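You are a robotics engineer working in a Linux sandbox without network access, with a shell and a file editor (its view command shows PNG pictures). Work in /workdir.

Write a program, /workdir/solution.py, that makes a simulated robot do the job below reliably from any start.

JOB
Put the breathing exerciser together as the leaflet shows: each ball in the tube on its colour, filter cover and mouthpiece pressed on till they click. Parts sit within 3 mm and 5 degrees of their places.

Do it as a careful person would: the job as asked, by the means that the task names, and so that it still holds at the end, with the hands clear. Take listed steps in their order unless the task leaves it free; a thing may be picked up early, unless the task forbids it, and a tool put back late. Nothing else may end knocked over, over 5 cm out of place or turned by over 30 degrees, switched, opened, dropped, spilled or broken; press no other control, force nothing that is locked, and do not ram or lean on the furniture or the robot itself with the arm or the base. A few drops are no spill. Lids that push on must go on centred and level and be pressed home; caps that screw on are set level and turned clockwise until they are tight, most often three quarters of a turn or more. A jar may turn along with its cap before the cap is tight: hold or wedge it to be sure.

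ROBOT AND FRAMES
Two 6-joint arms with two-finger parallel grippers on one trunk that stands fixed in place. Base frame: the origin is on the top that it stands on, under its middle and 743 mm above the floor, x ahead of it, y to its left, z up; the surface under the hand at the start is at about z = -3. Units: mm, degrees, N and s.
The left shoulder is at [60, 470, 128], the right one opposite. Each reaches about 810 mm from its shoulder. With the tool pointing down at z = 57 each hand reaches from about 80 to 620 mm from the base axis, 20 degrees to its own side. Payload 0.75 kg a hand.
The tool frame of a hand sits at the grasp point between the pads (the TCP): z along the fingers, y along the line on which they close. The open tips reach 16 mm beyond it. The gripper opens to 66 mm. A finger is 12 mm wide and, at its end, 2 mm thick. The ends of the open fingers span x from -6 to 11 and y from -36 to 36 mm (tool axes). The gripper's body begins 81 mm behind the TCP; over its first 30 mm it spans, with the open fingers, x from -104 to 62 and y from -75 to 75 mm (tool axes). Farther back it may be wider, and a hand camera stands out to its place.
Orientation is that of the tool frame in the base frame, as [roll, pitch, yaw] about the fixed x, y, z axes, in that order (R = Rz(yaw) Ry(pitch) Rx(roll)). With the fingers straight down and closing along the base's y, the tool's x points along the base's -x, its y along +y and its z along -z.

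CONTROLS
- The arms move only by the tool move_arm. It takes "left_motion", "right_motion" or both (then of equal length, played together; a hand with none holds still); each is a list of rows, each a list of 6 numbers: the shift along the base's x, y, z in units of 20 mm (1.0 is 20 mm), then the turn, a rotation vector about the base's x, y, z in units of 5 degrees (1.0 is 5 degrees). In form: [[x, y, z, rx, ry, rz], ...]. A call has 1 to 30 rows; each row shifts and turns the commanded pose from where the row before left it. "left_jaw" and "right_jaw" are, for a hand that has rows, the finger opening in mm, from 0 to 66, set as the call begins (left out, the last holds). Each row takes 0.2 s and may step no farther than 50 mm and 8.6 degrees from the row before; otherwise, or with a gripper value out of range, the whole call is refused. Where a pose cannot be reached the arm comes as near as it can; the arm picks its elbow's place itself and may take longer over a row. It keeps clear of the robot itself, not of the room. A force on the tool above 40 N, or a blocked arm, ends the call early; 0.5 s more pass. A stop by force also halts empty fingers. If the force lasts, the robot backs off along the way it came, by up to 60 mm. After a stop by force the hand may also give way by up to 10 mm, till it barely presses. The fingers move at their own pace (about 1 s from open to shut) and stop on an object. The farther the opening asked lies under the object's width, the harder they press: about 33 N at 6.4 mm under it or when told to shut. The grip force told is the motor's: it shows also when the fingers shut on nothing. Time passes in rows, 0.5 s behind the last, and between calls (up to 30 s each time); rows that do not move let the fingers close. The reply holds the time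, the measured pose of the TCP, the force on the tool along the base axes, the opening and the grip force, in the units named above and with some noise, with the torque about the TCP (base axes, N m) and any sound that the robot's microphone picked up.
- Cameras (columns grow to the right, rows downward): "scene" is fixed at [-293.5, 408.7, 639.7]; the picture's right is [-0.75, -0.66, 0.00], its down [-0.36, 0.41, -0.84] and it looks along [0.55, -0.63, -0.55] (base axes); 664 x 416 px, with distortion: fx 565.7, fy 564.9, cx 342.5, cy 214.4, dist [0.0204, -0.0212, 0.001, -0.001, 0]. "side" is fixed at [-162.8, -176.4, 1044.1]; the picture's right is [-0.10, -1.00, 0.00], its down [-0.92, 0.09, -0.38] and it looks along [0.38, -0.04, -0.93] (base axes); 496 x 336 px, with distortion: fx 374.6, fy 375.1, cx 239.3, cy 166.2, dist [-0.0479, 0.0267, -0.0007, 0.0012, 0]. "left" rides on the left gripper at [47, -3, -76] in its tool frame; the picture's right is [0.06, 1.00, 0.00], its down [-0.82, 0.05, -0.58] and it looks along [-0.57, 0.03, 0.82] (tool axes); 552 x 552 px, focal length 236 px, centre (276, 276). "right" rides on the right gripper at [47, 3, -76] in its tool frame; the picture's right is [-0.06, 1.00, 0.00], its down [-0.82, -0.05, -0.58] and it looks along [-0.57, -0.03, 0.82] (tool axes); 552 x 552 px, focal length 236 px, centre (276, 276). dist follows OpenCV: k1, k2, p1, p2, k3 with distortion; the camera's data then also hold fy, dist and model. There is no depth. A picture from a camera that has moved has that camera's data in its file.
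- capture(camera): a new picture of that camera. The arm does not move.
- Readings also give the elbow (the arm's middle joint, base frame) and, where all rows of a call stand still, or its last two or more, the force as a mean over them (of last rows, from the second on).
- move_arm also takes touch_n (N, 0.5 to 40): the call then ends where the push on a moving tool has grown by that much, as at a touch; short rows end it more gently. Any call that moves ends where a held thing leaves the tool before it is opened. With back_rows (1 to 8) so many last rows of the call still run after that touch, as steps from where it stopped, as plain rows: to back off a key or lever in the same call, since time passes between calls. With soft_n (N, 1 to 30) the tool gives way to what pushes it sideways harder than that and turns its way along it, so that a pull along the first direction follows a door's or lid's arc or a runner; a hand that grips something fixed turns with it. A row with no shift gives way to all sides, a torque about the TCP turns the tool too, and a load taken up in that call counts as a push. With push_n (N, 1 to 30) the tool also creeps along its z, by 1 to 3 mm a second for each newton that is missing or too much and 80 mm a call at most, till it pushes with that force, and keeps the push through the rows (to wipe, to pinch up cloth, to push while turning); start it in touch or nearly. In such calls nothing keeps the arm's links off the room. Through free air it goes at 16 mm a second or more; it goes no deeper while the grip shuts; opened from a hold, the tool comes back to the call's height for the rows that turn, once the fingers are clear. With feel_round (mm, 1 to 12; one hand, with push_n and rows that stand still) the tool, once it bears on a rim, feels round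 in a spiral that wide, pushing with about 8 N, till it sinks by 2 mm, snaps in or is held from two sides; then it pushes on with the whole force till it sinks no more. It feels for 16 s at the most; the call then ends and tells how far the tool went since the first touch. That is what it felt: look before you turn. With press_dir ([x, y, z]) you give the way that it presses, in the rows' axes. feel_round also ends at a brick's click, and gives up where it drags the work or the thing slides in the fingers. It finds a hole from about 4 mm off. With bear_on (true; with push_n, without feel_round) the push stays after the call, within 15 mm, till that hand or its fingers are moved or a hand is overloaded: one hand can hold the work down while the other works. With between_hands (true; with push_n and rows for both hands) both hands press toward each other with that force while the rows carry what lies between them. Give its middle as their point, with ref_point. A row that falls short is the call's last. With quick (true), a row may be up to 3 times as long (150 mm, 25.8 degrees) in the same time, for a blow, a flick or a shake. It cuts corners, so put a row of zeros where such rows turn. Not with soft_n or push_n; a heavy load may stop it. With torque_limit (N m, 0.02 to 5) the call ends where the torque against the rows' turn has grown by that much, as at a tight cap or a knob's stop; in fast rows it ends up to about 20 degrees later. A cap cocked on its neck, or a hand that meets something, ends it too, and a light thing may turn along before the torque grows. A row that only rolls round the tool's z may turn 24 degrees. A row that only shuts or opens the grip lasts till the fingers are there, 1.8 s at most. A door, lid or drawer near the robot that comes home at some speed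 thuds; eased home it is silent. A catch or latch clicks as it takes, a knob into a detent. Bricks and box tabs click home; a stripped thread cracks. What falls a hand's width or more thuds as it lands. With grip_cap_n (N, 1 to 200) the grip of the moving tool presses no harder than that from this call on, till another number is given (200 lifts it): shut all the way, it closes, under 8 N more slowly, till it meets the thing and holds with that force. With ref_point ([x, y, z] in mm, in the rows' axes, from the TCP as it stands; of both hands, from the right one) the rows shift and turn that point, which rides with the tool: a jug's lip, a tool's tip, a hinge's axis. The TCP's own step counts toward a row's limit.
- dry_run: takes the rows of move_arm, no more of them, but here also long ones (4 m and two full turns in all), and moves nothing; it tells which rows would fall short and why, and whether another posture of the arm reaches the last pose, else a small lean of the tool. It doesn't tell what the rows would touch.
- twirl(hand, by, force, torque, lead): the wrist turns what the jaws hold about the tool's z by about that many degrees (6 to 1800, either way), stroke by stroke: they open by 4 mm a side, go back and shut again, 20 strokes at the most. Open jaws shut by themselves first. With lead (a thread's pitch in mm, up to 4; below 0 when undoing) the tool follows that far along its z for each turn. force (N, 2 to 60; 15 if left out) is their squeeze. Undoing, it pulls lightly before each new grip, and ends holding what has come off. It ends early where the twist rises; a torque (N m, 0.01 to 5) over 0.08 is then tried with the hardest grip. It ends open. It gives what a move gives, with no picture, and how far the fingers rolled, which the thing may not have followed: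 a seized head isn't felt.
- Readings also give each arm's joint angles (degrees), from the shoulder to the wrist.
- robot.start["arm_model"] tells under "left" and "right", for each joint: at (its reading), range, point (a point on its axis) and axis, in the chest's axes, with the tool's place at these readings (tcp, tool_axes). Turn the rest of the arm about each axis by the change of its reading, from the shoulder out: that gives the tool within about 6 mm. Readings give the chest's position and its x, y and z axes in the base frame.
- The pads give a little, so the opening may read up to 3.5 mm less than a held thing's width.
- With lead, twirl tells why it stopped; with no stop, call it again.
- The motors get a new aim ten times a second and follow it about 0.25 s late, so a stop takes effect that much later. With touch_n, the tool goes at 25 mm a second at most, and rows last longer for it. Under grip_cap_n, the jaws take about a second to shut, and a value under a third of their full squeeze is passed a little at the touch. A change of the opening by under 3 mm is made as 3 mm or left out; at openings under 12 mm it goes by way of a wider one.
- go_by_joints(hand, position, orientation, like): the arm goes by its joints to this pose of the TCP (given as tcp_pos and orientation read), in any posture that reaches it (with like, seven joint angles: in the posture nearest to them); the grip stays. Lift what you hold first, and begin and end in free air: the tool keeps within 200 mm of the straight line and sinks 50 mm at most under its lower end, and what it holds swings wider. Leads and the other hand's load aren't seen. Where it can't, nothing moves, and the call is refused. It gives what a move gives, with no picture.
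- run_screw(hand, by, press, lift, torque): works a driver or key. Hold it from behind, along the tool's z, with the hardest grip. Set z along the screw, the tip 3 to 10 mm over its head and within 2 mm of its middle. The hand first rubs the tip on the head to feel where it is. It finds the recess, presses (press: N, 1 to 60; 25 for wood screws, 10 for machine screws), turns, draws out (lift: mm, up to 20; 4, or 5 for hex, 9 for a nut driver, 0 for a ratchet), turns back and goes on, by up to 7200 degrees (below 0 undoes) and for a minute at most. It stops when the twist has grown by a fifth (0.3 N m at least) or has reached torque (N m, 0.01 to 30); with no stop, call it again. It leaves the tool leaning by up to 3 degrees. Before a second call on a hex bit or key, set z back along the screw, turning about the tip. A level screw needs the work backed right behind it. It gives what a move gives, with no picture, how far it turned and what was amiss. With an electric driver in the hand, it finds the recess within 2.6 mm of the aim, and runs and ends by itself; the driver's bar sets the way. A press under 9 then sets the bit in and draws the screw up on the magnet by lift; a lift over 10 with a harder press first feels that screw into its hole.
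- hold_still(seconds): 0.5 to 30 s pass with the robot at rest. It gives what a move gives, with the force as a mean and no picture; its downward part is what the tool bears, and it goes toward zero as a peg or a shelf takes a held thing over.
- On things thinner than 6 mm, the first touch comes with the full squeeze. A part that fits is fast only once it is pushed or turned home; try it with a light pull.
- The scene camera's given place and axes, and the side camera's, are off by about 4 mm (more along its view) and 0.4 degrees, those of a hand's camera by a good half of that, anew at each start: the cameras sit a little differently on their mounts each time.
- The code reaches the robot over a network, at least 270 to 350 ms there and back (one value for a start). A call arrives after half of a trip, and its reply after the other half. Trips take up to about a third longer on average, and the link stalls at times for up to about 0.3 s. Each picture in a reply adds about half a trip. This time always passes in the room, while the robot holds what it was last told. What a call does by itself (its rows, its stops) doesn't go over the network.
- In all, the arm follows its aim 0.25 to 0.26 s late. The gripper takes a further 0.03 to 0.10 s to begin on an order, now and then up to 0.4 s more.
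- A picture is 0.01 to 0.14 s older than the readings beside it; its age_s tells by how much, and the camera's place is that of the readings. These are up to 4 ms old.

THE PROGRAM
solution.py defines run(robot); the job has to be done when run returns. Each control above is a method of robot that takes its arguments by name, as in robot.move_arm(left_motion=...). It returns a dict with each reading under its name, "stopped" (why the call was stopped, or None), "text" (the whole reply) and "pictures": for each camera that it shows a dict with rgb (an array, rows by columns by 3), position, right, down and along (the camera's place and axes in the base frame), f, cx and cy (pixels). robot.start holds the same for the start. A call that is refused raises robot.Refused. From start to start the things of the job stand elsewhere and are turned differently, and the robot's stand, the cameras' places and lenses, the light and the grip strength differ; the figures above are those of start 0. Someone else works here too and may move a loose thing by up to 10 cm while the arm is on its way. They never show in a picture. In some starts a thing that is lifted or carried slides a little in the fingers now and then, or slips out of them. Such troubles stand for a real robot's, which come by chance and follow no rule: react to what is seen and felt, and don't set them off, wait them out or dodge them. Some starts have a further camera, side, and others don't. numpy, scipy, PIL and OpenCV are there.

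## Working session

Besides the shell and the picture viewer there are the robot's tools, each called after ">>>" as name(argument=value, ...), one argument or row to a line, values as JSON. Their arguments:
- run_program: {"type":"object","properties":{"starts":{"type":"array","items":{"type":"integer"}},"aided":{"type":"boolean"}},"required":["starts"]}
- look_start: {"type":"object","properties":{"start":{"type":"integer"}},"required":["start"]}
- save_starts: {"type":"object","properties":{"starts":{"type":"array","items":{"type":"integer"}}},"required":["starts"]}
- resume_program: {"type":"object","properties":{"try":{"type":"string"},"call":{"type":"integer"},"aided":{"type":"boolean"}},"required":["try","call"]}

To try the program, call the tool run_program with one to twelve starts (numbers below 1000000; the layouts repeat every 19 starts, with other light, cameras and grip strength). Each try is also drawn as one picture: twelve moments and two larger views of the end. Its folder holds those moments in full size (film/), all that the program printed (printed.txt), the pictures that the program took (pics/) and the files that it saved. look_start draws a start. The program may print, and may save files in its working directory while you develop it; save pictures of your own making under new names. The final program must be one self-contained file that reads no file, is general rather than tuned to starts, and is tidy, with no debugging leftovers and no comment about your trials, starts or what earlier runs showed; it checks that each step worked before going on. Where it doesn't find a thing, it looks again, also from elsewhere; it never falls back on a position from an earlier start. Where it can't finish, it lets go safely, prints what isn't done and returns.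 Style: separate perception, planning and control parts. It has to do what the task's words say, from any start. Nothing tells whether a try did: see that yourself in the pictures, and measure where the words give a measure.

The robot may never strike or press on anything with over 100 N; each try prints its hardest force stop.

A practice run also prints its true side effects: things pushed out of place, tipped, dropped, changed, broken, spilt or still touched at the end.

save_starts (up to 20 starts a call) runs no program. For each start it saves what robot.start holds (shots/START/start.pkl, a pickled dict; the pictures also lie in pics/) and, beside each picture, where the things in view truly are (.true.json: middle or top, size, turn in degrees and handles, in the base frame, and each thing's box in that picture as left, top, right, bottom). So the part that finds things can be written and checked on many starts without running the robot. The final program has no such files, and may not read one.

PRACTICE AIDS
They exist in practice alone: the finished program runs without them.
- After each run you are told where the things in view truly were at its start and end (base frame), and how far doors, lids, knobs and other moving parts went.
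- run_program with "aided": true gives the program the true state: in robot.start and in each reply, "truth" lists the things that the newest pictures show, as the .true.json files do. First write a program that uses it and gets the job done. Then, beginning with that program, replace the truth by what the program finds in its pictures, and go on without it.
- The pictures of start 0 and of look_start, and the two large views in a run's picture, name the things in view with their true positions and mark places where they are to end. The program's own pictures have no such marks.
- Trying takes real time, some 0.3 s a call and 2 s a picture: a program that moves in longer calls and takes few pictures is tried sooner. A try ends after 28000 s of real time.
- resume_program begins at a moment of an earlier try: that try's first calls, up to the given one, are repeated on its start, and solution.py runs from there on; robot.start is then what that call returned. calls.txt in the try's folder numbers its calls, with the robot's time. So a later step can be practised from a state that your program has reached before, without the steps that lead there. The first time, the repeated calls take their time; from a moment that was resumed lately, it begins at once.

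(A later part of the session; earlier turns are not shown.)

```bash
cd /workdir && ls && wc -l src/*.py && awk 'length>100' src/*.py && cat build.sh && cat src/i_planning.py
```

```text
__pycache__
build.sh
exp
mont.py
pics
runs
shots
solution.py
src
start0
tmp
    91 src/a_geometry.py
    82 src/b_arm_model.py
   258 src/c_shapes.py
   102 src/d_views.py
   169 src/e_calibration.py
   115 src/f_fitting.py
   207 src/g_search.py
   166 src/h_world.py
   464 src/i_planning.py
   236 src/j_control.py
   432 src/k_job.py
  2322 total
        if part.shape is hold.shape and not has_room(part, others if part in wanted else wanted, 25):
#!/bin/bash
cd /workdir; cat src/*.py > solution.py; [ "$1" = final ] || cat exp/dev.py >> solution.py; python -m py_compile solution.py && wc -l solution.py
# ======================================================================================
# Planning
# ======================================================================================

PAD_X, TIP_Z = 3.7, 16.0
STAND_OFF, LIFT, HOVER = 60.0, 28.0, 20.0
# The cost of a transfer from which a stopover on the table is considered.
AWKWARD = 7.0
# Cross sections of a finger: z, least and most x, least and most y, and the room it is given.
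FINGER_SECTIONS = np.array([(16, -1.4, 8.8, 0, 2, 0.5), (-4, -7.8, 12.7, 1.5, 9.3, 2),
                            (-46, -26, 28, 4, 26, 4), (-78, -22, 25, 5, 27, 5)])
# Spheres (x, y, z, radius) round the rest of the hand.
HAND_BODY = np.vstack([grid((-11, 11), (-58, -29, 0, 29, 58), (-95,), (23,)),
                       [(52, 0, -84, 21), (-55, 0, -116, 34), (-94, 0, -116, 36)],
                       grid((0,), (0,), (-135, -170, -205), (45,))])
BERTHS = [Thing(BERTH, shift(*SHOULDER[hand][:2])) for hand in HANDS]


@dataclass(eq=False)
class Hold:
    """How a shape is gripped: its width, the pads' heights on it, and the tips' lead on those.

    The heights, the offsets along its length and the tool's pitches hold for the shape as it
    rests at tilt degrees. The fingers open by play more than its width.
    """

    shape: Shape
    width: float
    heights: tuple
    lead: float
    pitches: tuple = tuple(range(-110, 111, 10))
    tilt: int = 0
    offsets: tuple = (0,)
    play: float = 15.0

    @property
    def opening(self):
        return self.width + self.play

    @cached_property
    def snug(self):
        """Its like for tight spots: shallower, opened less, and on a bar also off the middle."""
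        return replace(self, lead=3, play=7, offsets=(0,) if self.shape.is_round else (0, -40, 40))

    @cached_property
    def grasps(self):
        """Tool poses on the shape. Those in one row differ only by a symmetry of the shape."""
        spins = np.arange(0, 360, 15 if self.shape.is_round and not self.tilt else 180) * DEG
        offset, height, pitch = grid(self.offsets, self.heights, self.pitches).T[:, :, None]
        poses = (inverse(self.shape.grounded(turn(X, self.tilt * DEG))) @ turn(Z, spins)
                 @ shift(offset, 0, height) @ turn(Y, np.pi + pitch * DEG)
                 @ shift(-PAD_X, 0, self.lead - TIP_Z))
        if self.shape in BALLS.values():
            return poses.reshape(1, -1, 4, 4)
        return poses.reshape(-1, 1, 4, 4) if self.tilt == 90 else poses


HOLDS = {hold.shape: hold for hold in (
    Hold(TUBE, 28, (85, 65, 45), 8), Hold(BRIDGE, 38, (18,), 6), Hold(FILTER, 24, (20.5,), 4),
    Hold(COVER, 40, (19,), 8), Hold(MOUTHPIECE, 24, (25, 36), 7, tuple(range(-140, 141, 10))),
    *(Hold(ball, 20, (10,), 5.5) for ball in BALLS.values()))}
# The grips for getting parts out of tight spots. The last take them by their ends, as they lie.
CLEARING_HOLDS = [*HOLDS.values(), *(hold.snug for hold in HOLDS.values()),
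                  *(Hold(shape, shape.height, (HOLDS[shape].width / 2,), 4, tilt=90, play=9)
                    for shape in (FILTER, COVER, MOUTHPIECE))]
# For a bridge on its side or back: the grip, and the lean from which it tips on to its feet.
TIP_OVERS = {90: (Hold(BRIDGE, 22, (32,), 8, (-20, 0, 20), tilt=90), turn(X, 42 * DEG)),
             180: (Hold(BRIDGE, 38, (11,), 4, (-40, -45, -50), tilt=180), turn(Y, 78 * DEG))}


@dataclass(eq=False)
class Held(Thing):
    """A part between the fingers. Its pose is in the tool frame."""

    hold: Hold


def hand_spheres(gap, held=None):
    """Spheres (x, y, z, radius) in the tool frame that stand for the hand and what it holds."""
    spheres = [HAND_BODY]
    for z in (16, 10, 3, -5, -14, -24, -35, -46, -60, -76):
        x0, x1, y0, y1, room = (np.interp(-z, -FINGER_SECTIONS[:, 0], column)
                                for column in FINGER_SECTIONS[:, 1:].T)
        across = np.outer((-1, 1), gap / 2 + np.array([y0, y1])).ravel()
        spheres.append(grid(np.linspace(x0, x1, 2 + int((x1 - x0) / 18)), across, [z], [room]))
    if held:
        points = np.vstack([solid.edges(12)[:, 0] for solid in held.shape.solids])
        spheres.append(np.c_[apply(held.pose, points), np.ones(len(points))])
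    return np.vstack(spheres)


def clearances(model, joints, spheres, things):
    """For each set of joints, the arm's room (up to 40 mm) to the table, each thing and berth."""
    frames, things = model.frames(joints), things + BERTHS
    elbow, wrist = frames[:, 2, None, :3, 3], frames[:, 3, None, :3, 3]
    forearm = elbow + (wrist - elbow) * np.linspace(0, 0.85, 6)[:, None]
    points = np.concatenate([apply(frames[:, 6], spheres[:, :3]), forearm], 1)
    radii = np.broadcast_to(np.r_[spheres[:, 3], np.full(6, 52.0)], points.shape[:2])
    rooms = np.full((len(joints), 1 + len(things)), 40.0)
    rooms[:, 0] = np.minimum((points[..., Z] - radii).min(1), 40)
    for k, thing in enumerate(things, start=1):
        away, size = points - thing.middle, norm(thing.shape.half_size)
        near = np.einsum("nmi,nmi->nm", away, away) < (size + 40 + radii) ** 2
        np.minimum.at(rooms[:, k], near.nonzero()[0], thing.distance(points[near]) - radii[near])
    return rooms


def stay_costs(model, tools, rise, spheres, things):
    """How awkward it is to work at each tool pose, to back off from it and to rise from it."""
    stack = np.stack([tools, tools @ shift(z=-15), tools @ shift(z=-STAND_OFF),
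                      shift(z=rise / 2) @ tools, shift(z=rise) @ tools], 1)
    tilt = np.arccos(np.clip(-tools[:, Z, Z], -1, 1))
    joints = nominal_joints(model.hand, stack)
    good = ((joint_margin(joints).min(1) > -4 * DEG) & (tilt < 85 * DEG)).nonzero()[0]
    costs = np.full(len(tools), np.inf)
    if len(good):
        joints = model.joints(stack[good])
        margin = joint_margin(joints).min(1) / DEG
        fine = (margin > 0) & (np.ptp(joints, axis=1).max(1) < 45 * DEG)
        good, joints, margin = good[fine], joints[fine], margin[fine]
        rooms = clearances(model, joints.reshape(-1, 6), spheres, things)
        rooms = rooms.reshape(len(good), stack.shape[1], rooms.shape[1]).min(1)
        crowding = np.where(rooms > 0, 4 / (1 + abs(rooms)) - 4 / 41, np.inf).sum(1)
        twist = joints[:, 0, 3] ** 2 + joints[:, 0, 5] ** 2
        costs[good] = crowding + 4 / (3 + margin) + (tilt[good] / (60 * DEG)) ** 2 + 0.04 * twist
    return costs


def best_grasps(model, hold, thing, rise, things, rows=slice(None)):
    """For each row of grasps on a thing, the least cost and the tool pose that has it."""
    tools = thing.pose @ hold.grasps
    costs = np.full(tools.shape[:2], np.inf)
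    costs[rows] = stay_costs(model, tools[rows].reshape(-1, 4, 4), rise,
                             hand_spheres(hold.opening), things).reshape(-1, tools.shape[1])
    costs += sum(3.0 * (tools[..., :3, Z] @ way > np.cos(25 * DEG)) for way in thing.tried)
    return costs.min(1), tools[range(len(tools)), costs.argmin(1)]


@dataclass(eq=False)
class Transfer:
    """One hand takes the part at the tool pose pick and sets it on the target from place."""

    cost: float
    hand: str
    grasp_row: int
    part: Thing
    pick: np.ndarray
    held: Held
    target: Thing
    place: np.ndarray


def cheapest(transfers):
    return min((transfer for transfer in transfers if transfer and np.isfinite(transfer.cost)),
               key=lambda transfer: transfer.cost, default=None)


def sight_costs(model, hold):
    """For each row of grasps, how badly the camera sees where the held part's foot is going."""
    shape, held = hold.shape, inverse(hold.grasps[:, 0])
    mouth = apply(inverse(model.mount) @ held, -HOVER * UP[None])[:, 0]
    out_of_sight = (abs(mouth[:, Y]) > 1.1 * mouth[:, Z]) & (shape not in BALLS.values())
    return 5.0 * out_of_sight + 7.0 * (shape is TUBE) * (held[:, Z, Z] > -np.cos(35 * DEG))


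def plan_transfer(models, part, targets, rise, things, hold=None):
    """The best way to carry a part to each of the targets, or None where there is none."""
    shape, hold, options = part.shape, hold or HOLDS[part.shape], [[] for _ in targets]
    ends = [np.eye(4), shift(z=shape.height) @ turn(X, np.pi)][:1 + (shape in (TUBE, FILTER))]
    for model, end in itertools.product(models.values(), ends):
        source = replace(part, pose=part.pose @ end)
        if source.pose[Z, Z] < -0.9 and len(ends) > 1:
            continue
        pick_costs, picks = best_grasps(model, hold, source, LIFT, things)
        for target, transfers in zip(targets, options):
            costs, places = best_grasps(model, hold, target, rise, things, np.isfinite(pick_costs))
            costs += pick_costs + 0.3 * np.arange(len(costs)) / len(costs)
            costs += sight_costs(model, hold) * (target.lowest > BOARD_PLATE)
            k = costs.argmin()
            held = Held(shape, inverse(picks[k]) @ source.pose, hold)
            transfers.append(
                Transfer(costs[k], model.hand, k, part, picks[k], held, target, places[k]))
    return [cheapest(transfers) for transfers in options]


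def redirect(model, transfer, targets, rise, things):
    """A transfer that has begun, led on to the best of other targets; None if it can't be."""
    options, row = [], transfer.grasp_row
    for target in targets:
        costs, places = best_grasps(model, transfer.held.hold, target, rise, things, [row])
        options.append(replace(transfer, cost=costs[row], target=target, place=places[row]))
    return cheapest(options)


def free_spots(near, things, count):
    """Places on the table, well apart, that have room round them and lie near a point."""
    spots = grid(np.arange(90, 420, 20), np.arange(-400, 341, 20), [10])
    room = np.min([thing.distance(spots) for thing in things], 0)
    chosen = []
    for k in np.argsort(norm(spots - near) - 4 * np.minimum(room, 70)):
        if room[k] > 35 and len(chosen) < count and all(norm(spots[k] - s) > 70 for s in chosen):
            chosen.append(spots[k])
    return [shift(*spot[:2]) for spot in chosen]


def resting_places(shape, spots, rests, things, room=15):
    """The shape at each of the spots, in each attitude and at several turns, where it has room."""
    places = []
    for spot, rest in itertools.product(spots, rests):
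        span = 360 if rest[Z, Z] < 0.9 else 1 if shape.is_round else 180
        places += [Thing(shape, spot @ turn(Z, yaw * DEG) @ rest) for yaw in range(0, span, 60)]
    return [place for place in places if has_room(place, things, room)]


def has_room(thing, others, room=15):
    points = apply(thing.pose, thing.shape.edges[::20, 0])
    return all(other.distance(points).min() > room for other in others)


def plan_stopover(models, part, target, rise, things):
    """The best first leg of a transfer by way of the table, for a new hand or a new grip."""
    spots = (free_spots(np.array([220.0, 0, 0]), things, 4) + free_spots(part.middle, things, 2))
    stops = resting_places(part.shape, spots, [np.eye(4)], things)
    firsts = [leg for leg in plan_transfer(models, part, stops, LIFT, things) if leg]
    if not firsts:
        stops = resting_places(part.shape, spots[::2], part.shape.rests[:2], things)
        firsts = [leg for leg in plan_transfer(models, part, stops, LIFT, things) if leg]
    for leg in firsts:
        leg.cost += 100 * (1 - leg.target.pose[Z, Z])
    firsts = sorted(firsts, key=lambda leg: leg.cost)[:8]
    for leg in firsts:
        second = plan_transfer(models, leg.target, [target], rise, things)[0]
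        leg.cost += second.cost if second else 50 + norm(leg.target.middle - target.middle)
    return cheapest(firsts)


def is_overturned(part):
    return part.shape is BRIDGE and part.pose[Z, Z] < 0.7


def plan_tip_over(models, bridge, things):
    """A transfer at whose end an overturned bridge tips on to its feet."""
    hold, lean = TIP_OVERS[180 if bridge.pose[Z, Z] < -0.7 else 90]
    spots = free_spots(bridge.middle, things, 4) + free_spots(np.array([300.0, -200, 0]), things, 4)
    stops = [stop for stop in resting_places(BRIDGE, spots, [BRIDGE.grounded(lean)], things)
             if has_room(tipped(stop), things)]
    return cheapest(plan_transfer(models, bridge, stops, LIFT, things, hold))


def tipped(thing):
    """A leaning thing, once it has tipped upright about its lowest edge."""
    edges = apply(thing.pose, thing.shape.edges[:, 0])
    hinge = make_pose(position=edges[edges[:, Z].argmin()])
    fall = np.r_[0, 0, 0, swing(thing.pose[:3, Z], UP)]
    return Thing(thing.shape, nudge(hinge, fall) @ inverse(hinge) @ thing.pose)


def plan_clearing(models, world, wanted):
    """A transfer to a free spot that makes room round one of the wanted things, or None."""
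    for hold, part in itertools.product(CLEARING_HOLDS, world.loose):
        others = world.things(but=part)
        if part.shape is hold.shape and not has_room(part, others if part in wanted else wanted, 25):
            spots = free_spots(part.middle, others, 4)
            stops = resting_places(part.shape, spots, [part.rest], others, room=30)
            if best := cheapest(plan_transfer(models, part, stops, LIFT, others, hold)):
                return best
    return None


def plan_move(models, world, seats):
    """The easiest transfer toward filling one of the seats, and the seat if it ends in one."""
    def task(seat, part):
        return world.in_seat(seat, seat.drop), seat.depth + HOVER, world.things(but=part)

    pairs = [(seat, part) for seat in seats for part in world.of_shape(seat.shape)]
    if not pairs or not world.of_shape(BASE):
        return None, None
    moves = {}
    for seat, part in pairs:
        target, rise, others = task(seat, part)
        if is_overturned(part):
            moves[plan_tip_over(models, part, others)] = None
        else:
            moves[plan_transfer(models, part, [target], rise, others)[0]] = seat
    for seat, part in pairs:
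        best = cheapest(moves)
        if (not best or best.cost > AWKWARD and seat is pairs[0][0]) and not is_overturned(part):
            moves[plan_stopover(models, part, *task(seat, part))] = None
    best = cheapest(moves) or plan_clearing(
        models, world, [part for _, part in pairs] + [world.in_seat(seat) for seat in seats])
    return best, moves.get(best)


def aligned(tool, held, target):
    """The tool pose, turned as little as can be, at which what it holds lies on the target."""
    carried = tool @ held.pose
    if held.shape in BALLS.values():
        spin = np.zeros(3)
    elif held.shape.is_round:
        axis = target.pose[:3, Z]
        either_end = held.shape in (TUBE, FILTER) and carried[:3, Z] @ axis < 0
        spin = swing(carried[:3, Z], -axis if either_end else axis)
    else:
        either_way = target.pose @ turn(Z, np.array([0, np.pi]))
        spin = min(step_between(carried, either_way)[:, 3:], key=norm)
    tool = nudge(tool, np.r_[0, 0, 0, spin])
    return shift(*(target.middle - Thing(held.shape, tool @ held.pose).middle)) @ tool


def off_ground(tool, gap, ground):
    """The tool pose, raised as far as it takes to keep the fingertips clear of the ground."""
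    tips = apply(tool, grid((PAD_X - 5, PAD_X + 5), (-gap / 2, gap / 2), [TIP_Z]))
    return shift(z=max(ground + 3 - tips[:, Z].min(), 0)) @ tool


def tips_at(tool, spot):
    """The tool pose, shifted so that the fingertips' lower corners are at a spot."""
    corners = apply(tool, np.array([(PAD_X - 5, 0, TIP_Z), (PAD_X + 5, 0, TIP_Z)]))
    pads = apply(tool, np.array([(PAD_X, 0, TIP_Z - 5)]))[0]
    return shift(*(spot - [*pads[:2], corners[:, Z].min()])) @ tool


def tamping_pose(model, tool, spot, things):
    """The tool pose, pitched as suits best, with the shut fingertips at a spot; or None."""
    tools = np.array([tips_at(tool @ turn(Y, pitch * DEG), spot) for pitch in range(-40, 41, 10)])
    costs = stay_costs(model, shift(z=4) @ tools, HOVER, hand_spheres(0), things)
    return tools[costs.argmin()] if np.isfinite(costs.min()) else None


def shown_share(model, tool, gap, points, others):
    """The share of the points that the hand's camera would see from a tool pose."""
    camera = tool @ model.mount
    local = apply(inverse(camera), points)
    shown = (abs(local[:, :2]) < 1.05 * local[:, Z:]).all(1)
    shown &= unhidden(points, camera[:3, 3], others)
    slopes = local[:, :2] / np.maximum(local[:, Z:], 1)
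    for outline in finger_outlines(model, gap):
        shown &= [cv2.pointPolygonTest(outline, slope, False) < 0 for slope in slopes]
    return shown.mean()


def within_reach(model, tools, spheres, things, room):
    """Those of the tool poses that the arm reaches with that much room."""
    joints = model.joints(tools)
    good = joint_margin(joints) > 0
    good[good] = clearances(model, joints[good], spheres, things).min(1) > room
    return tools[good]


def base_lookouts(model, gap, held, hover, world):
    """Tool poses from which the base shows past the held part: hover, or one to either side."""
    offsets = (grid(np.arange(-90, 91, 45), np.arange(-125, 126, 25))
               @ [np.cross(hover[:3, Y], UP), hover[:3, Y] * [1, 1, 0]])
    tools = make_pose(position=offsets + 0.1 * norm(offsets)[:, None] * UP) @ hover
    tools = within_reach(model, tools, hand_spheres(gap, held), world.things(), 10)
    points = apply(world.base.pose, grid(np.linspace(-105, 105, 8), (-40, 8, 40), (PLATE,)))

    def worth(tool):
        others = world.things(but=world.base) + [Thing(held.shape, tool @ held.pose)]
        return (min(shown_share(model, tool, gap, points, others), 0.45)
                - 0.0015 * norm(tool[:3, 3] - hover[:3, 3]))

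    if worth(hover) > 0.3:
        return [hover]
    sideways = (tools[:, :3, 3] - hover[:3, 3]) @ hover[:3, Y]
    sides = tools[sideways < -9], tools[sideways > 9]
    best = [max(side, key=worth) for side in sides if len(side)]
    return [tool for tool in best if worth(tool) > 0.05] or [max([hover, *tools], key=worth)]


def bore_lookout(model, tool, gap, ball, things):
    """A tool pose like the given one from which the camera looks straight down on a ball."""
    pitch, yaw, height = grid(np.arange(-30, 31, 10) * DEG, np.arange(-180, 180, 45) * DEG,
                              (200, 230, 260)).T
    tools = turn(Z, yaw) @ tool @ turn(Y, pitch)
    eyes = ball.middle + height[:, None] * UP
    tools = make_pose(position=eyes - (tools @ model.mount)[:, :3, 3]) @ tools
    return min((other for other in within_reach(model, tools, hand_spheres(gap), things, 12)
                if shown_share(model, other, gap, ball.middle[None], [])),
               key=lambda other: norm(step_between(tool, other)[3:]), default=None)


def lookouts(model, place, spheres, things, count=5):
    """Tool poses, well apart, from which a place and its surroundings show.

    Far ahead and far to the left they hardly go past the place, as walls may stand there.
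    """
    x, y, z, yaw = grid(np.arange(-240, 241, 80), np.arange(-240, 241, 80), (270, 340, 400),
                        np.arange(0, 360, 45) * DEG).T
    place = place * [1, 1, 0]
    eyes = place + np.c_[x, y, z]
    heading, lean = np.arctan2(-y, -x), np.arctan2(np.hypot(x, y), z)
    tools = (make_pose(position=eyes) @ turn(Z, heading) @ turn(Y, -lean) @ turn(Z, yaw - heading)
             @ turn(Y, np.pi + 8 * DEG) @ shift(*-model.mount[:3, 3]))
    indoors = (apply(tools, HAND_BODY[:, :3]) < np.maximum(place + 30, [540, 540, 1e3])).all((1, 2))
    tools = within_reach(model, tools[indoors & (tools[:, X, 3] > 60)], spheres, things, 30)
    joints, chosen = model.joints(tools), []
    strain = 40 * (abs(joints[:, 3]) + abs(joints[:, 5])) + 0.3 * norm(tools[:, :2, 3] - place[:2])
    apart = np.full(len(tools), 200.0)
    for _ in range(min(count, len(tools))):
        chosen.append(tools[np.argmax(apart - strain)])
        apart = np.minimum(apart, norm(tools[:, :2, 3] - chosen[-1][:2, 3]))
    return chosen


def joint_line(start, end):
    span = abs((end - start) * [1, 1, 1, 0.5, 0.5, 0.3]).max()
    return np.linspace(start, end, 2 + int(span / DEG))


def ways_out(model, joints):
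    """Higher and more drawn-in postures near the given one."""
    offsets = np.vstack([grid((0,), (0,), (20, 50, 90, 130)),
                         grid((-70, 0, 70), (-70, 0, 70), (25, 100, 200)),
                         grid((-150, 0, 150), (-150, 0, 150), (110,))])
    raised = model.joints(make_pose(position=offsets) @ model.tool(joints))
    swung = joints - np.outer((15, 30, 50), [0, DEG, 0, 0, 0, 0])
    ways = np.vstack([raised, swung, np.r_[joints[0], -25 * DEG, 95 * DEG, joints[3:]]])
    return ways[joint_margin(ways) > -3 * DEG]


def plan_path(model, start, goal, spheres, things):
    """Joint positions from start to goal that keep off everything, and the room at each.

    Away from its ends, the path prefers to pass higher than any loose thing reaches.
    """
    def marks(joints):
        return apply(model.tool(joints), np.array([(0, 0, 30), (-100, 0, -110), (0, 0, -200)]))

    ends = np.array([start, goal])
    end_rooms = clearances(model, ends, spheres, things)[:, None]
    if end_rooms[1].min() < -1:
        return None
    nodes = np.vstack([ways_out(model, start), ways_out(model, goal)])
    nodes = np.vstack([ends, nodes[clearances(model, nodes, spheres, things).min(1) > 6]])
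    costs = norm(marks(nodes[:, None]) - marks(nodes[None])).mean(-1) + 30

    @cache
    def leg(i, j):
        line = joint_line(nodes[i], nodes[j])
        rooms, away = clearances(model, line, spheres, things), marks(line) - marks(ends[:, None])
        widening = 0.1 * norm(away).mean(-1)[..., None]
        wanted = (end_rooms - 0.2 * abs(end_rooms) - 2 + widening).min(0)
        low = (apply(model.tool(line), spheres[:, :3])[..., Z].min(1)
               < np.minimum(norm(away[:, :, 0, :2]).min(0), TUBE.height + 10))
        strain = low.mean() + np.maximum(np.minimum(wanted, 24) - rooms, 0).max() ** 2 / 50
        return line, rooms.min(1), strain if (rooms > np.minimum(wanted, 5)).all() else 1e6

    factors, checked = np.full(costs.shape, 1.3), np.zeros(costs.shape, bool)
    for _ in range(400):
        totals, next_node = dijkstra((costs * factors).T, indices=1, return_predecessors=True)
        route = [(0, next_node[0])]
        while route[-1][1] != 1:
            route.append((route[-1][1], next_node[route[-1][1]]))
        if totals[0] > 1e6:
            break
        if all(checked[pair] for pair in route):
            return [np.concatenate([leg(*pair)[k] for pair in route]) for k in (0, 1)]
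        for pair in route:
            factors[pair], checked[pair] = 1 + leg(*pair)[2], True
        factors[~checked] += 0.02
    return None
```

```bash
cd /workdir && cat src/k_job.py
```

```text
# ======================================================================================
# The job
# ======================================================================================

# Where the right hand looks round from, and mirrored the left: x, y, z, then in degrees the
# tool's yaw, its lean and the heading of that lean. A hand waits at the first while idle.
SURVEY = [(260, -470, 300, 0, 0, 0), (250, -400, 170, 100, 20, -20),
          (330, -540, 300, 70, 20, -90), (480, -470, 300, 130, 20, 10),
          (480, -330, 300, -40, 20, 90), (440, -170, 300, 20, 25, 30),
          (320, -280, 400, 60, 35, 50), (330, -150, 300, 120, 30, -10),
          (220, -170, 300, -10, 20, 130), (240, -60, 170, 20, 15, 100),
          (220, -230, 180, 70, 0, 0)]
# Where a part is aimed, from its seat as seen, in one try after another.
AIM_OFFSETS = np.array([(0, 0), (0, 0), (1, 0), (-0.5, 0.9), (-0.5, -0.9), (-1.3, 0), (0.6, 1.1),
                        (0.6, -1.1), (2, 0), (-1, 1.7), (-1, -1.7)])
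# How far the hands are twisted from their survey poses, in one search after another.
SEARCH_TWISTS = DEG * np.array([20, -20, 0, 30, -30, 10, -10, 0])
# How many moves, the failed ones included, are spent on the job at most.
PATIENCE = 45


def survey_poses(hand):
    side = 1 if hand == "right" else -1
    x, y, z, yaw, lean, heading = (np.array(SURVEY) * [1, side, 1, side * DEG, DEG, side * DEG]).T
    return (shift(x, y, z) @ turn(Z, heading) @ turn(Y, -lean) @ turn(Z, yaw - heading)
            @ turn(Y, np.pi))


class Job:
    def __init__(self, robot):
        self.arms = {hand: Arm(robot, hand) for hand in HANDS}
        self.models = {hand: arm.model for hand, arm in self.arms.items()}
        self.working, self.transfer = self.arms["left"], None
        # Seats that a part was lowered on, pressed on, that clicked, and that looked empty at last.
        self.attempted, self.pressed, self.clicked, self.doubted = [], [], [], []
        self.searches = 0
        self.world = World()

    # ---- Looking

    def survey(self):
        """Looks over the table with both hands, calibrates them and finds everything."""
        tours = {hand: self.models[hand].joints(survey_poses(hand)) for hand in HANDS}
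        for hand, arm in self.arms.items():
            drawn_in = np.r_[arm.joints[0], tours[hand][0, 1:]]
            arm.swing_through(drawn_in, tours[hand][0])
        views = []
        for hand in HANDS[::-1]:
            arm = self.arms[hand]
            for joints in np.roll(tours[hand], -1, 0):
                with suppress(Setback):
                    arm.swing_through(joints)
                views.append(arm.look())
            locate_mount(views[-len(SURVEY):])
        self.understand(views)

    def understand(self, views):
        self.world.find_fixtures(views, Calibration(views, self.models).solve())
        self.world.find_missing(views, slack=5, askew=False)
        move = self.world.level()
        for model in self.models.values():
            model.move_by(move)
        for view in views:
            view.locate()
        self.world.refresh(views)

    def look(self, arm):
        """Takes a view, and finds from it how a held part sits in the fingers."""
        view = arm.look()
        self.world.carried = arm.held and arm.held.shape
        if arm.held:
            arm.held = part_in_fingers(arm.held, view, self.world.things())
        return view

    def look_from(self, arm, tools):
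        """Views from those of the tool poses that the arm can get to."""
        views = []
        for tool in tools:
            with suppress(NoWay):
                self.travel(arm, tool)
                views.append(self.look(arm))
        return views

    def look_round(self, place):
        """Views of a place from several sides."""
        arm = self.working
        if not arm.held:
            arm = self.take_turn(min(HANDS, key=lambda hand: norm(SHOULDER[hand] - place)
                                     - 150 * (hand == arm.hand)))
        return self.look_from(arm, lookouts(arm.model, place, hand_spheres(arm.gap, arm.held),
                                            self.world.things()))

    def look_everywhere(self, twist):
        return [view for hand in HANDS for view in
                self.look_from(self.take_turn(hand), survey_poses(hand) @ turn(Z, twist))]

    def locate(self, thing, views, reach):
        if not self.world.track(thing, views, reach):
            raise Setback(f"the {thing.shape.name} isn't where it was")

    def unseen(self, seats):
        """Those of the seats in which a look from several sides doesn't show the part."""
        views = self.look_round(self.world.base.middle)
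        self.world.refresh(views)
        if not self.world.of_shape(BASE):
            raise Setback("the base isn't where it was")
        return [seat for seat in seats if not self.world.sits_home(seat, views)]

    def check_tubes(self):
        """Makes sure that the bridge hasn't drawn a tube out, as it was lifted off them."""
        places = [seat.place for seat in self.unseen(STEPS[0])]
        self.world.seated = [seat for seat in self.world.seated if seat.place not in places]
        if places:
            raise Setback("a tube has left its seat")

    def ball_shows(self, seat):
        """Whether a look down its tube shows a ball; None if neither hand can look there."""
        ball = self.world.in_seat(seat)
        for arm in sorted(self.arms.values(), key=lambda arm: arm is not self.working):
            tool = bore_lookout(arm.model, arm.tool, arm.gap, ball, self.world.things())
            if tool is not None:
                for view in self.look_from(self.take_turn(arm.hand), [tool]):
                    return shows_ball(ball, view)
        return None

    # ---- Moving

    def travel(self, arm, tool):
        goal = arm.model.joints(tool)
        plan = joint_margin(goal) > -9 * DEG and plan_path(
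            arm.model, arm.joints, goal, hand_spheres(arm.gap, arm.held), self.world.things())
        if not plan:
            raise NoWay("there is no free way")
        path, rooms = plan
        arm.follow(path, np.clip(1.1 * ndimage.minimum_filter1d(rooms, 7), 12, 40))

    def park(self, arm):
        waiting = survey_poses(arm.hand)[0]
        if norm(arm.tool[:3, 3] - waiting[:3, 3]) > 60:
            self.travel(arm, waiting)

    def take_turn(self, hand):
        """The arm of that hand, once the other one is out of its way."""
        if self.working is not self.arms[hand]:
            self.park(self.working)
            self.working = self.arms[hand]
        return self.working

    # ---- Handling parts

    def grip(self, arm, transfer):
        part, hold = transfer.part, transfer.held.hold
        part.tried += (transfer.pick[:3, Z],)
        self.travel(arm, transfer.pick @ shift(z=-STAND_OFF))
        arm.set_gap(hold.opening)
        self.locate(part, [self.look(arm)], 10)
        arm.go_straight(aligned(transfer.pick, transfer.held, part) @ shift(z=-32))
        self.locate(part, [self.look(arm)], 4)
        grasp = off_ground(aligned(transfer.pick, transfer.held, part), hold.opening,
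                           ground_under(part, self.world.things(but=part)))
        arm.home_in(grasp, (PAD_X, 0, TIP_Z), grasp[:3, Z], 1.0)
        arm.set_gap(hold.width - 9)
        arm.held, arm.clicked = transfer.held, False
        if not arm.grips:
            self.let_go(arm, hold)
            raise Setback(f"the fingers missed the {part.shape.name}")
        self.world.loose.remove(part)

    def lift(self, arm):
        arm.go_straight(shift(z=LIFT) @ arm.tool, pace=8)
        self.look(arm)

    def let_go(self, arm, hold):
        arm.held = None
        arm.set_gap(np.clip(arm.gap + 8, hold.opening, 66))
        try:
            arm.go_straight(arm.tool @ shift(z=-STAND_OFF), pace=10)
        except NoWay:
            arm.go_straight(shift(z=STAND_OFF) @ arm.tool, pace=10)

    def set_down(self, arm, transfer):
        def above(height):
            return shift(z=height) @ aligned(transfer.place, arm.held, transfer.target)

        self.travel(arm, above(LIFT))
        self.look(arm)
        arm.home_in(above(2), arm.held.middle, -UP, 1.5)
        arm.sink(above(0), arm.held.middle, 5)
        arm.ease()
        self.world.loose.append(transfer.target)
        self.let_go(arm, arm.held.hold)

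    def line_up(self, arm, tool, seat, offset):
        """Brings the held part to just above the mouth of its seat.

        Returns how far beside the seat it is aimed, or None if the base is no longer there.
        """
        def above(height):
            return shift(*offset, height + seat.depth) @ aligned(
                tool, arm.held, self.world.in_seat(seat, seat.drop))

        tools = base_lookouts(arm.model, arm.gap, arm.held, above(HOVER), self.world)
        if not self.world.track(self.world.base, self.look_from(arm, tools), 6):
            return None
        if norm(arm.tool[:3, 3] - above(HOVER)[:3, 3]) > 12:
            self.travel(arm, above(HOVER))
        arm.go_straight(above(HOVER / 2), pace=8)
        view = self.look(arm)
        if seat.shape is MOUTHPIECE:
            offset = offset + self.world.spigot_offset(seat, view)
        arm.home_in(above(1.5), arm.held.pose[:3, 3], -UP, 1.5 if seat.drop else 0.6)
        return offset

    def insert(self, arm, seat, offset):
        """Lowers the held part into its seat, or lifts it again if it doesn't go in.

        A part that gets pressed home afterwards need only have entered.
        """
        home = self.world.in_seat(seat)
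        self.attempted.append(seat)
        arm.sink(shift(*offset) @ aligned(arm.tool, arm.held, home), arm.held.pose[:3, 3], 7.5)
        for _ in range(5):
            if 2.5 < arm.height_over(home) < seat.depth - 3 and norm(arm.force) < 18:
                arm.press(home.middle, 3)
        deepest = arm.height_over(home)
        arm.ease()
        risen = max(arm.height_over(home) - deepest, 0)
        self.look(arm)
        short = arm.height_over(home)
        if arm.clicked or short - risen < (8 if seat.ledge else 6 if seat.shape is BRIDGE else 3):
            return True
        arm.go_straight(shift(z=seat.depth + HOVER - short) @ arm.tool, pace=4)
        return False

    def click_on(self, arm, seat):
        """Presses the held part till it clicks. If the fingers slide, they go on to its ledge."""
        home, arm.held = self.world.in_seat(seat), None
        over_ledge = self.world.in_seat(seat, seat.ledge + 9).pose[:3, 3]
        self.pressed.append(seat)
        with suppress(Setback):
            arm.press_until_click(home.middle, 6)
            if not arm.clicked:
                arm.set_gap(HOLDS[seat.shape].opening)
                arm.go_straight(tips_at(arm.tool, over_ledge), pace=4)
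                arm.set_gap(0)
                arm.press_until_click(home.middle, 14)
        if arm.clicked:
            self.clicked.append(seat)

    def tamp(self, arm, bridge):
        """Presses the bridge down over both outer tubes, with the shut fingertips."""
        start = arm.tool
        arm.set_gap(0)
        for spot in apply(bridge.pose, grid((-45, 45), [0], [BRIDGE.height])):
            tool = tamping_pose(arm.model, start, spot, self.world.things())
            if tool is not None:
                self.travel(arm, shift(z=HOVER) @ tool)
                arm.go_straight(shift(z=HOVER / 2) @ tool, pace=4)
                arm.sink(tool, (PAD_X, 0, TIP_Z), 9)
                arm.ease()
                arm.go_straight(shift(z=HOVER) @ tool, pace=6)
        self.travel(arm, start)
        arm.set_gap(66)

    def install(self, arm, transfer, seat):
        for offset in AIM_OFFSETS:
            if seat.shape is BRIDGE and seat in self.attempted:
                self.check_tubes()
            aim = self.line_up(arm, transfer.place, seat, offset)
            if aim is None:
                transfer = self.follow_base(arm, transfer, seat)
            elif seat.drop or self.insert(arm, seat, aim):
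                break
        else:
            raise Setback(f"the {seat.name} doesn't go home")

    def fasten(self, arm, seat):
        """Leaves the held part in its seat, pressed home."""
        self.world.seated.append(seat)
        with suppress(Setback):
            self.click_on(arm, seat) if seat.ledge else arm.ease()
        self.let_go(arm, HOLDS[seat.shape])
        if seat.shape is BRIDGE:
            self.tamp(arm, self.world.in_seat(seat))
        self.confirm(arm, seat)

    def follow_base(self, arm, transfer, seat):
        """Finds the base anew, and the way to bring the held part to it."""
        self.world.refresh(self.look_round(self.world.base.middle))
        transfer = self.world.of_shape(BASE) and redirect(
            arm.model, transfer, [self.world.in_seat(seat, seat.drop)], seat.depth + HOVER,
            self.world.things())
        if not transfer:
            raise Setback("the base has gone out of this hand's reach")
        return transfer

    def confirm(self, arm, seat):
        """Checks by sight that a part that was let go sits in its seat.

        One that has to click gets three presses before its looks alone are trusted.
        """
        world = self.world
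        if seat.drop:
            if self.ball_shows(seat) is False:
                world.seated.remove(seat)
                raise Setback(f"the {seat.name} isn't in its tube")
            return
        silent = seat.ledge and seat not in self.clicked and self.pressed.count(seat) < 3
        views = [self.look(arm)]
        world.track(world.base, views, 4)
        if world.sits_home(seat, views) and not silent:
            return
        views = self.look_round(world.in_seat(seat).middle)
        world.track(world.base, views, 10)
        if silent or not (world.sits_home(seat, views) or seat in self.clicked):
            world.loose += filter(None, [world.seen_at(seat, views)])
            world.seated.remove(seat)
            raise Setback(f"the {seat.name} isn't home")

    def put_aside(self, arm, transfer):
        """Sets the held part down on free table, as it lay or upright."""
        part, things = transfer.part, self.world.things()
        places = resting_places(part.shape, free_spots(part.middle, things, 3),
                                part.shape.rests[:2] + [part.rest], things)
        places += [] if overlaps(part, things) else [part]
        aside = redirect(arm.model, transfer, places, LIFT, things)
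        self.set_down(arm, aside or replace(transfer, target=part, place=transfer.pick))

    # ---- The course of the job

    def advance(self, seats):
        """Makes the easiest move toward filling one of the seats.

        A part that has eluded the fingers three times is sought afresh. One that is half on is
        pressed where it is, since the base would come up with it.
        """
        transfer, seat = plan_move(self.models, self.world, seats)
        if transfer and len(transfer.part.tried) >= 3:
            self.world.loose.remove(transfer.part)
            transfer = None
        if not transfer:
            self.seek(seats)
            return
        arm, self.transfer = self.take_turn(transfer.hand), transfer
        self.grip(arm, transfer)
        if seat:
            if not self.world.is_half_on(transfer.part, seat):
                self.lift(arm)
                self.install(arm, transfer, seat)
            self.fasten(arm, seat)
        else:
            self.lift(arm)
            self.set_down(arm, transfer)
            if transfer.held.hold.tilt:
                self.world.loose.remove(transfer.target)
                self.recover()

    def seek(self, seats):
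        """Looks for the missing parts: down the tubes for balls, or else all over the table.

        From the third search on, a faint likeness to them is followed up too.
        """
        world = self.world
        filled = [seat for seat in seats if seat.drop and world.of_shape(BASE)
                  and not world.of_shape(seat.shape) and self.ball_shows(seat)]
        world.seated += filled
        if not filled:
            self.searches += 1
            world.refresh(self.look_everywhere(SEARCH_TWISTS[self.searches - 1]),
                          faint=[seat.shape for seat in seats if self.searches >= 3])

    def free_hand(self):
        """Sets down what the working hand holds, and lifts it clear."""
        arm = self.working
        for _ in range(3):
            with suppress(Setback):
                if arm.held:
                    self.put_aside(arm, self.transfer)
        with suppress(Setback):
            arm.held = None
            if arm.squeezes:
                arm.set_gap(min(arm.gap + 15, 66))
            self.travel(arm, shift(z=max(10, TUBE.height + 40 - arm.tool[Z, 3])) @ arm.tool)
            arm.set_gap(66)

    def recover(self):
        """Frees the working hand, and looks at what has become of the things there."""
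        place = (self.working.tool @ shift(z=50))[:3, 3]
        self.free_hand()
        with suppress(Setback):
            self.world.refresh(self.look_round(place))

    def assemble(self):
        self.survey()
        for _ in range(PATIENCE):
            if self.searches == len(SEARCH_TWISTS):
                return
            try:
                if not self.world.due_seats():
                    self.doubted = self.unseen([seat for seat in self.world.seated
                                                if not seat.drop and seat.shape is not FILTER])
                    return
                self.advance(self.world.due_seats())
            except Setback as setback:
                print(f"Looking again: {setback}.")
                self.recover()

    def shortfalls(self):
        for seat in itertools.chain(*STEPS):
            if seat not in self.world.seated:
                yield f"the {seat.name} isn't in its place"
            elif seat in self.doubted:
                yield f"the {seat.name} was put on, but doesn't show in its place"
            elif seat.ledge and seat not in self.clicked:
                yield f"the {seat.name} is pressed on, but no click was heard"

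    def withdraw(self):
        if self.working.held or self.working.squeezes:
            self.free_hand()
        with suppress(Setback):
            self.park(self.working)


def run(robot):
    job = Job(robot)
    try:
        job.assemble()
    except Exception as trouble:
        print(f"Giving up: {trouble!r}.")
    job.withdraw()
    shortfalls = "; ".join(job.shortfalls())
    print(f"Not done: {shortfalls}." if shortfalls else "The exerciser is put together.")
```

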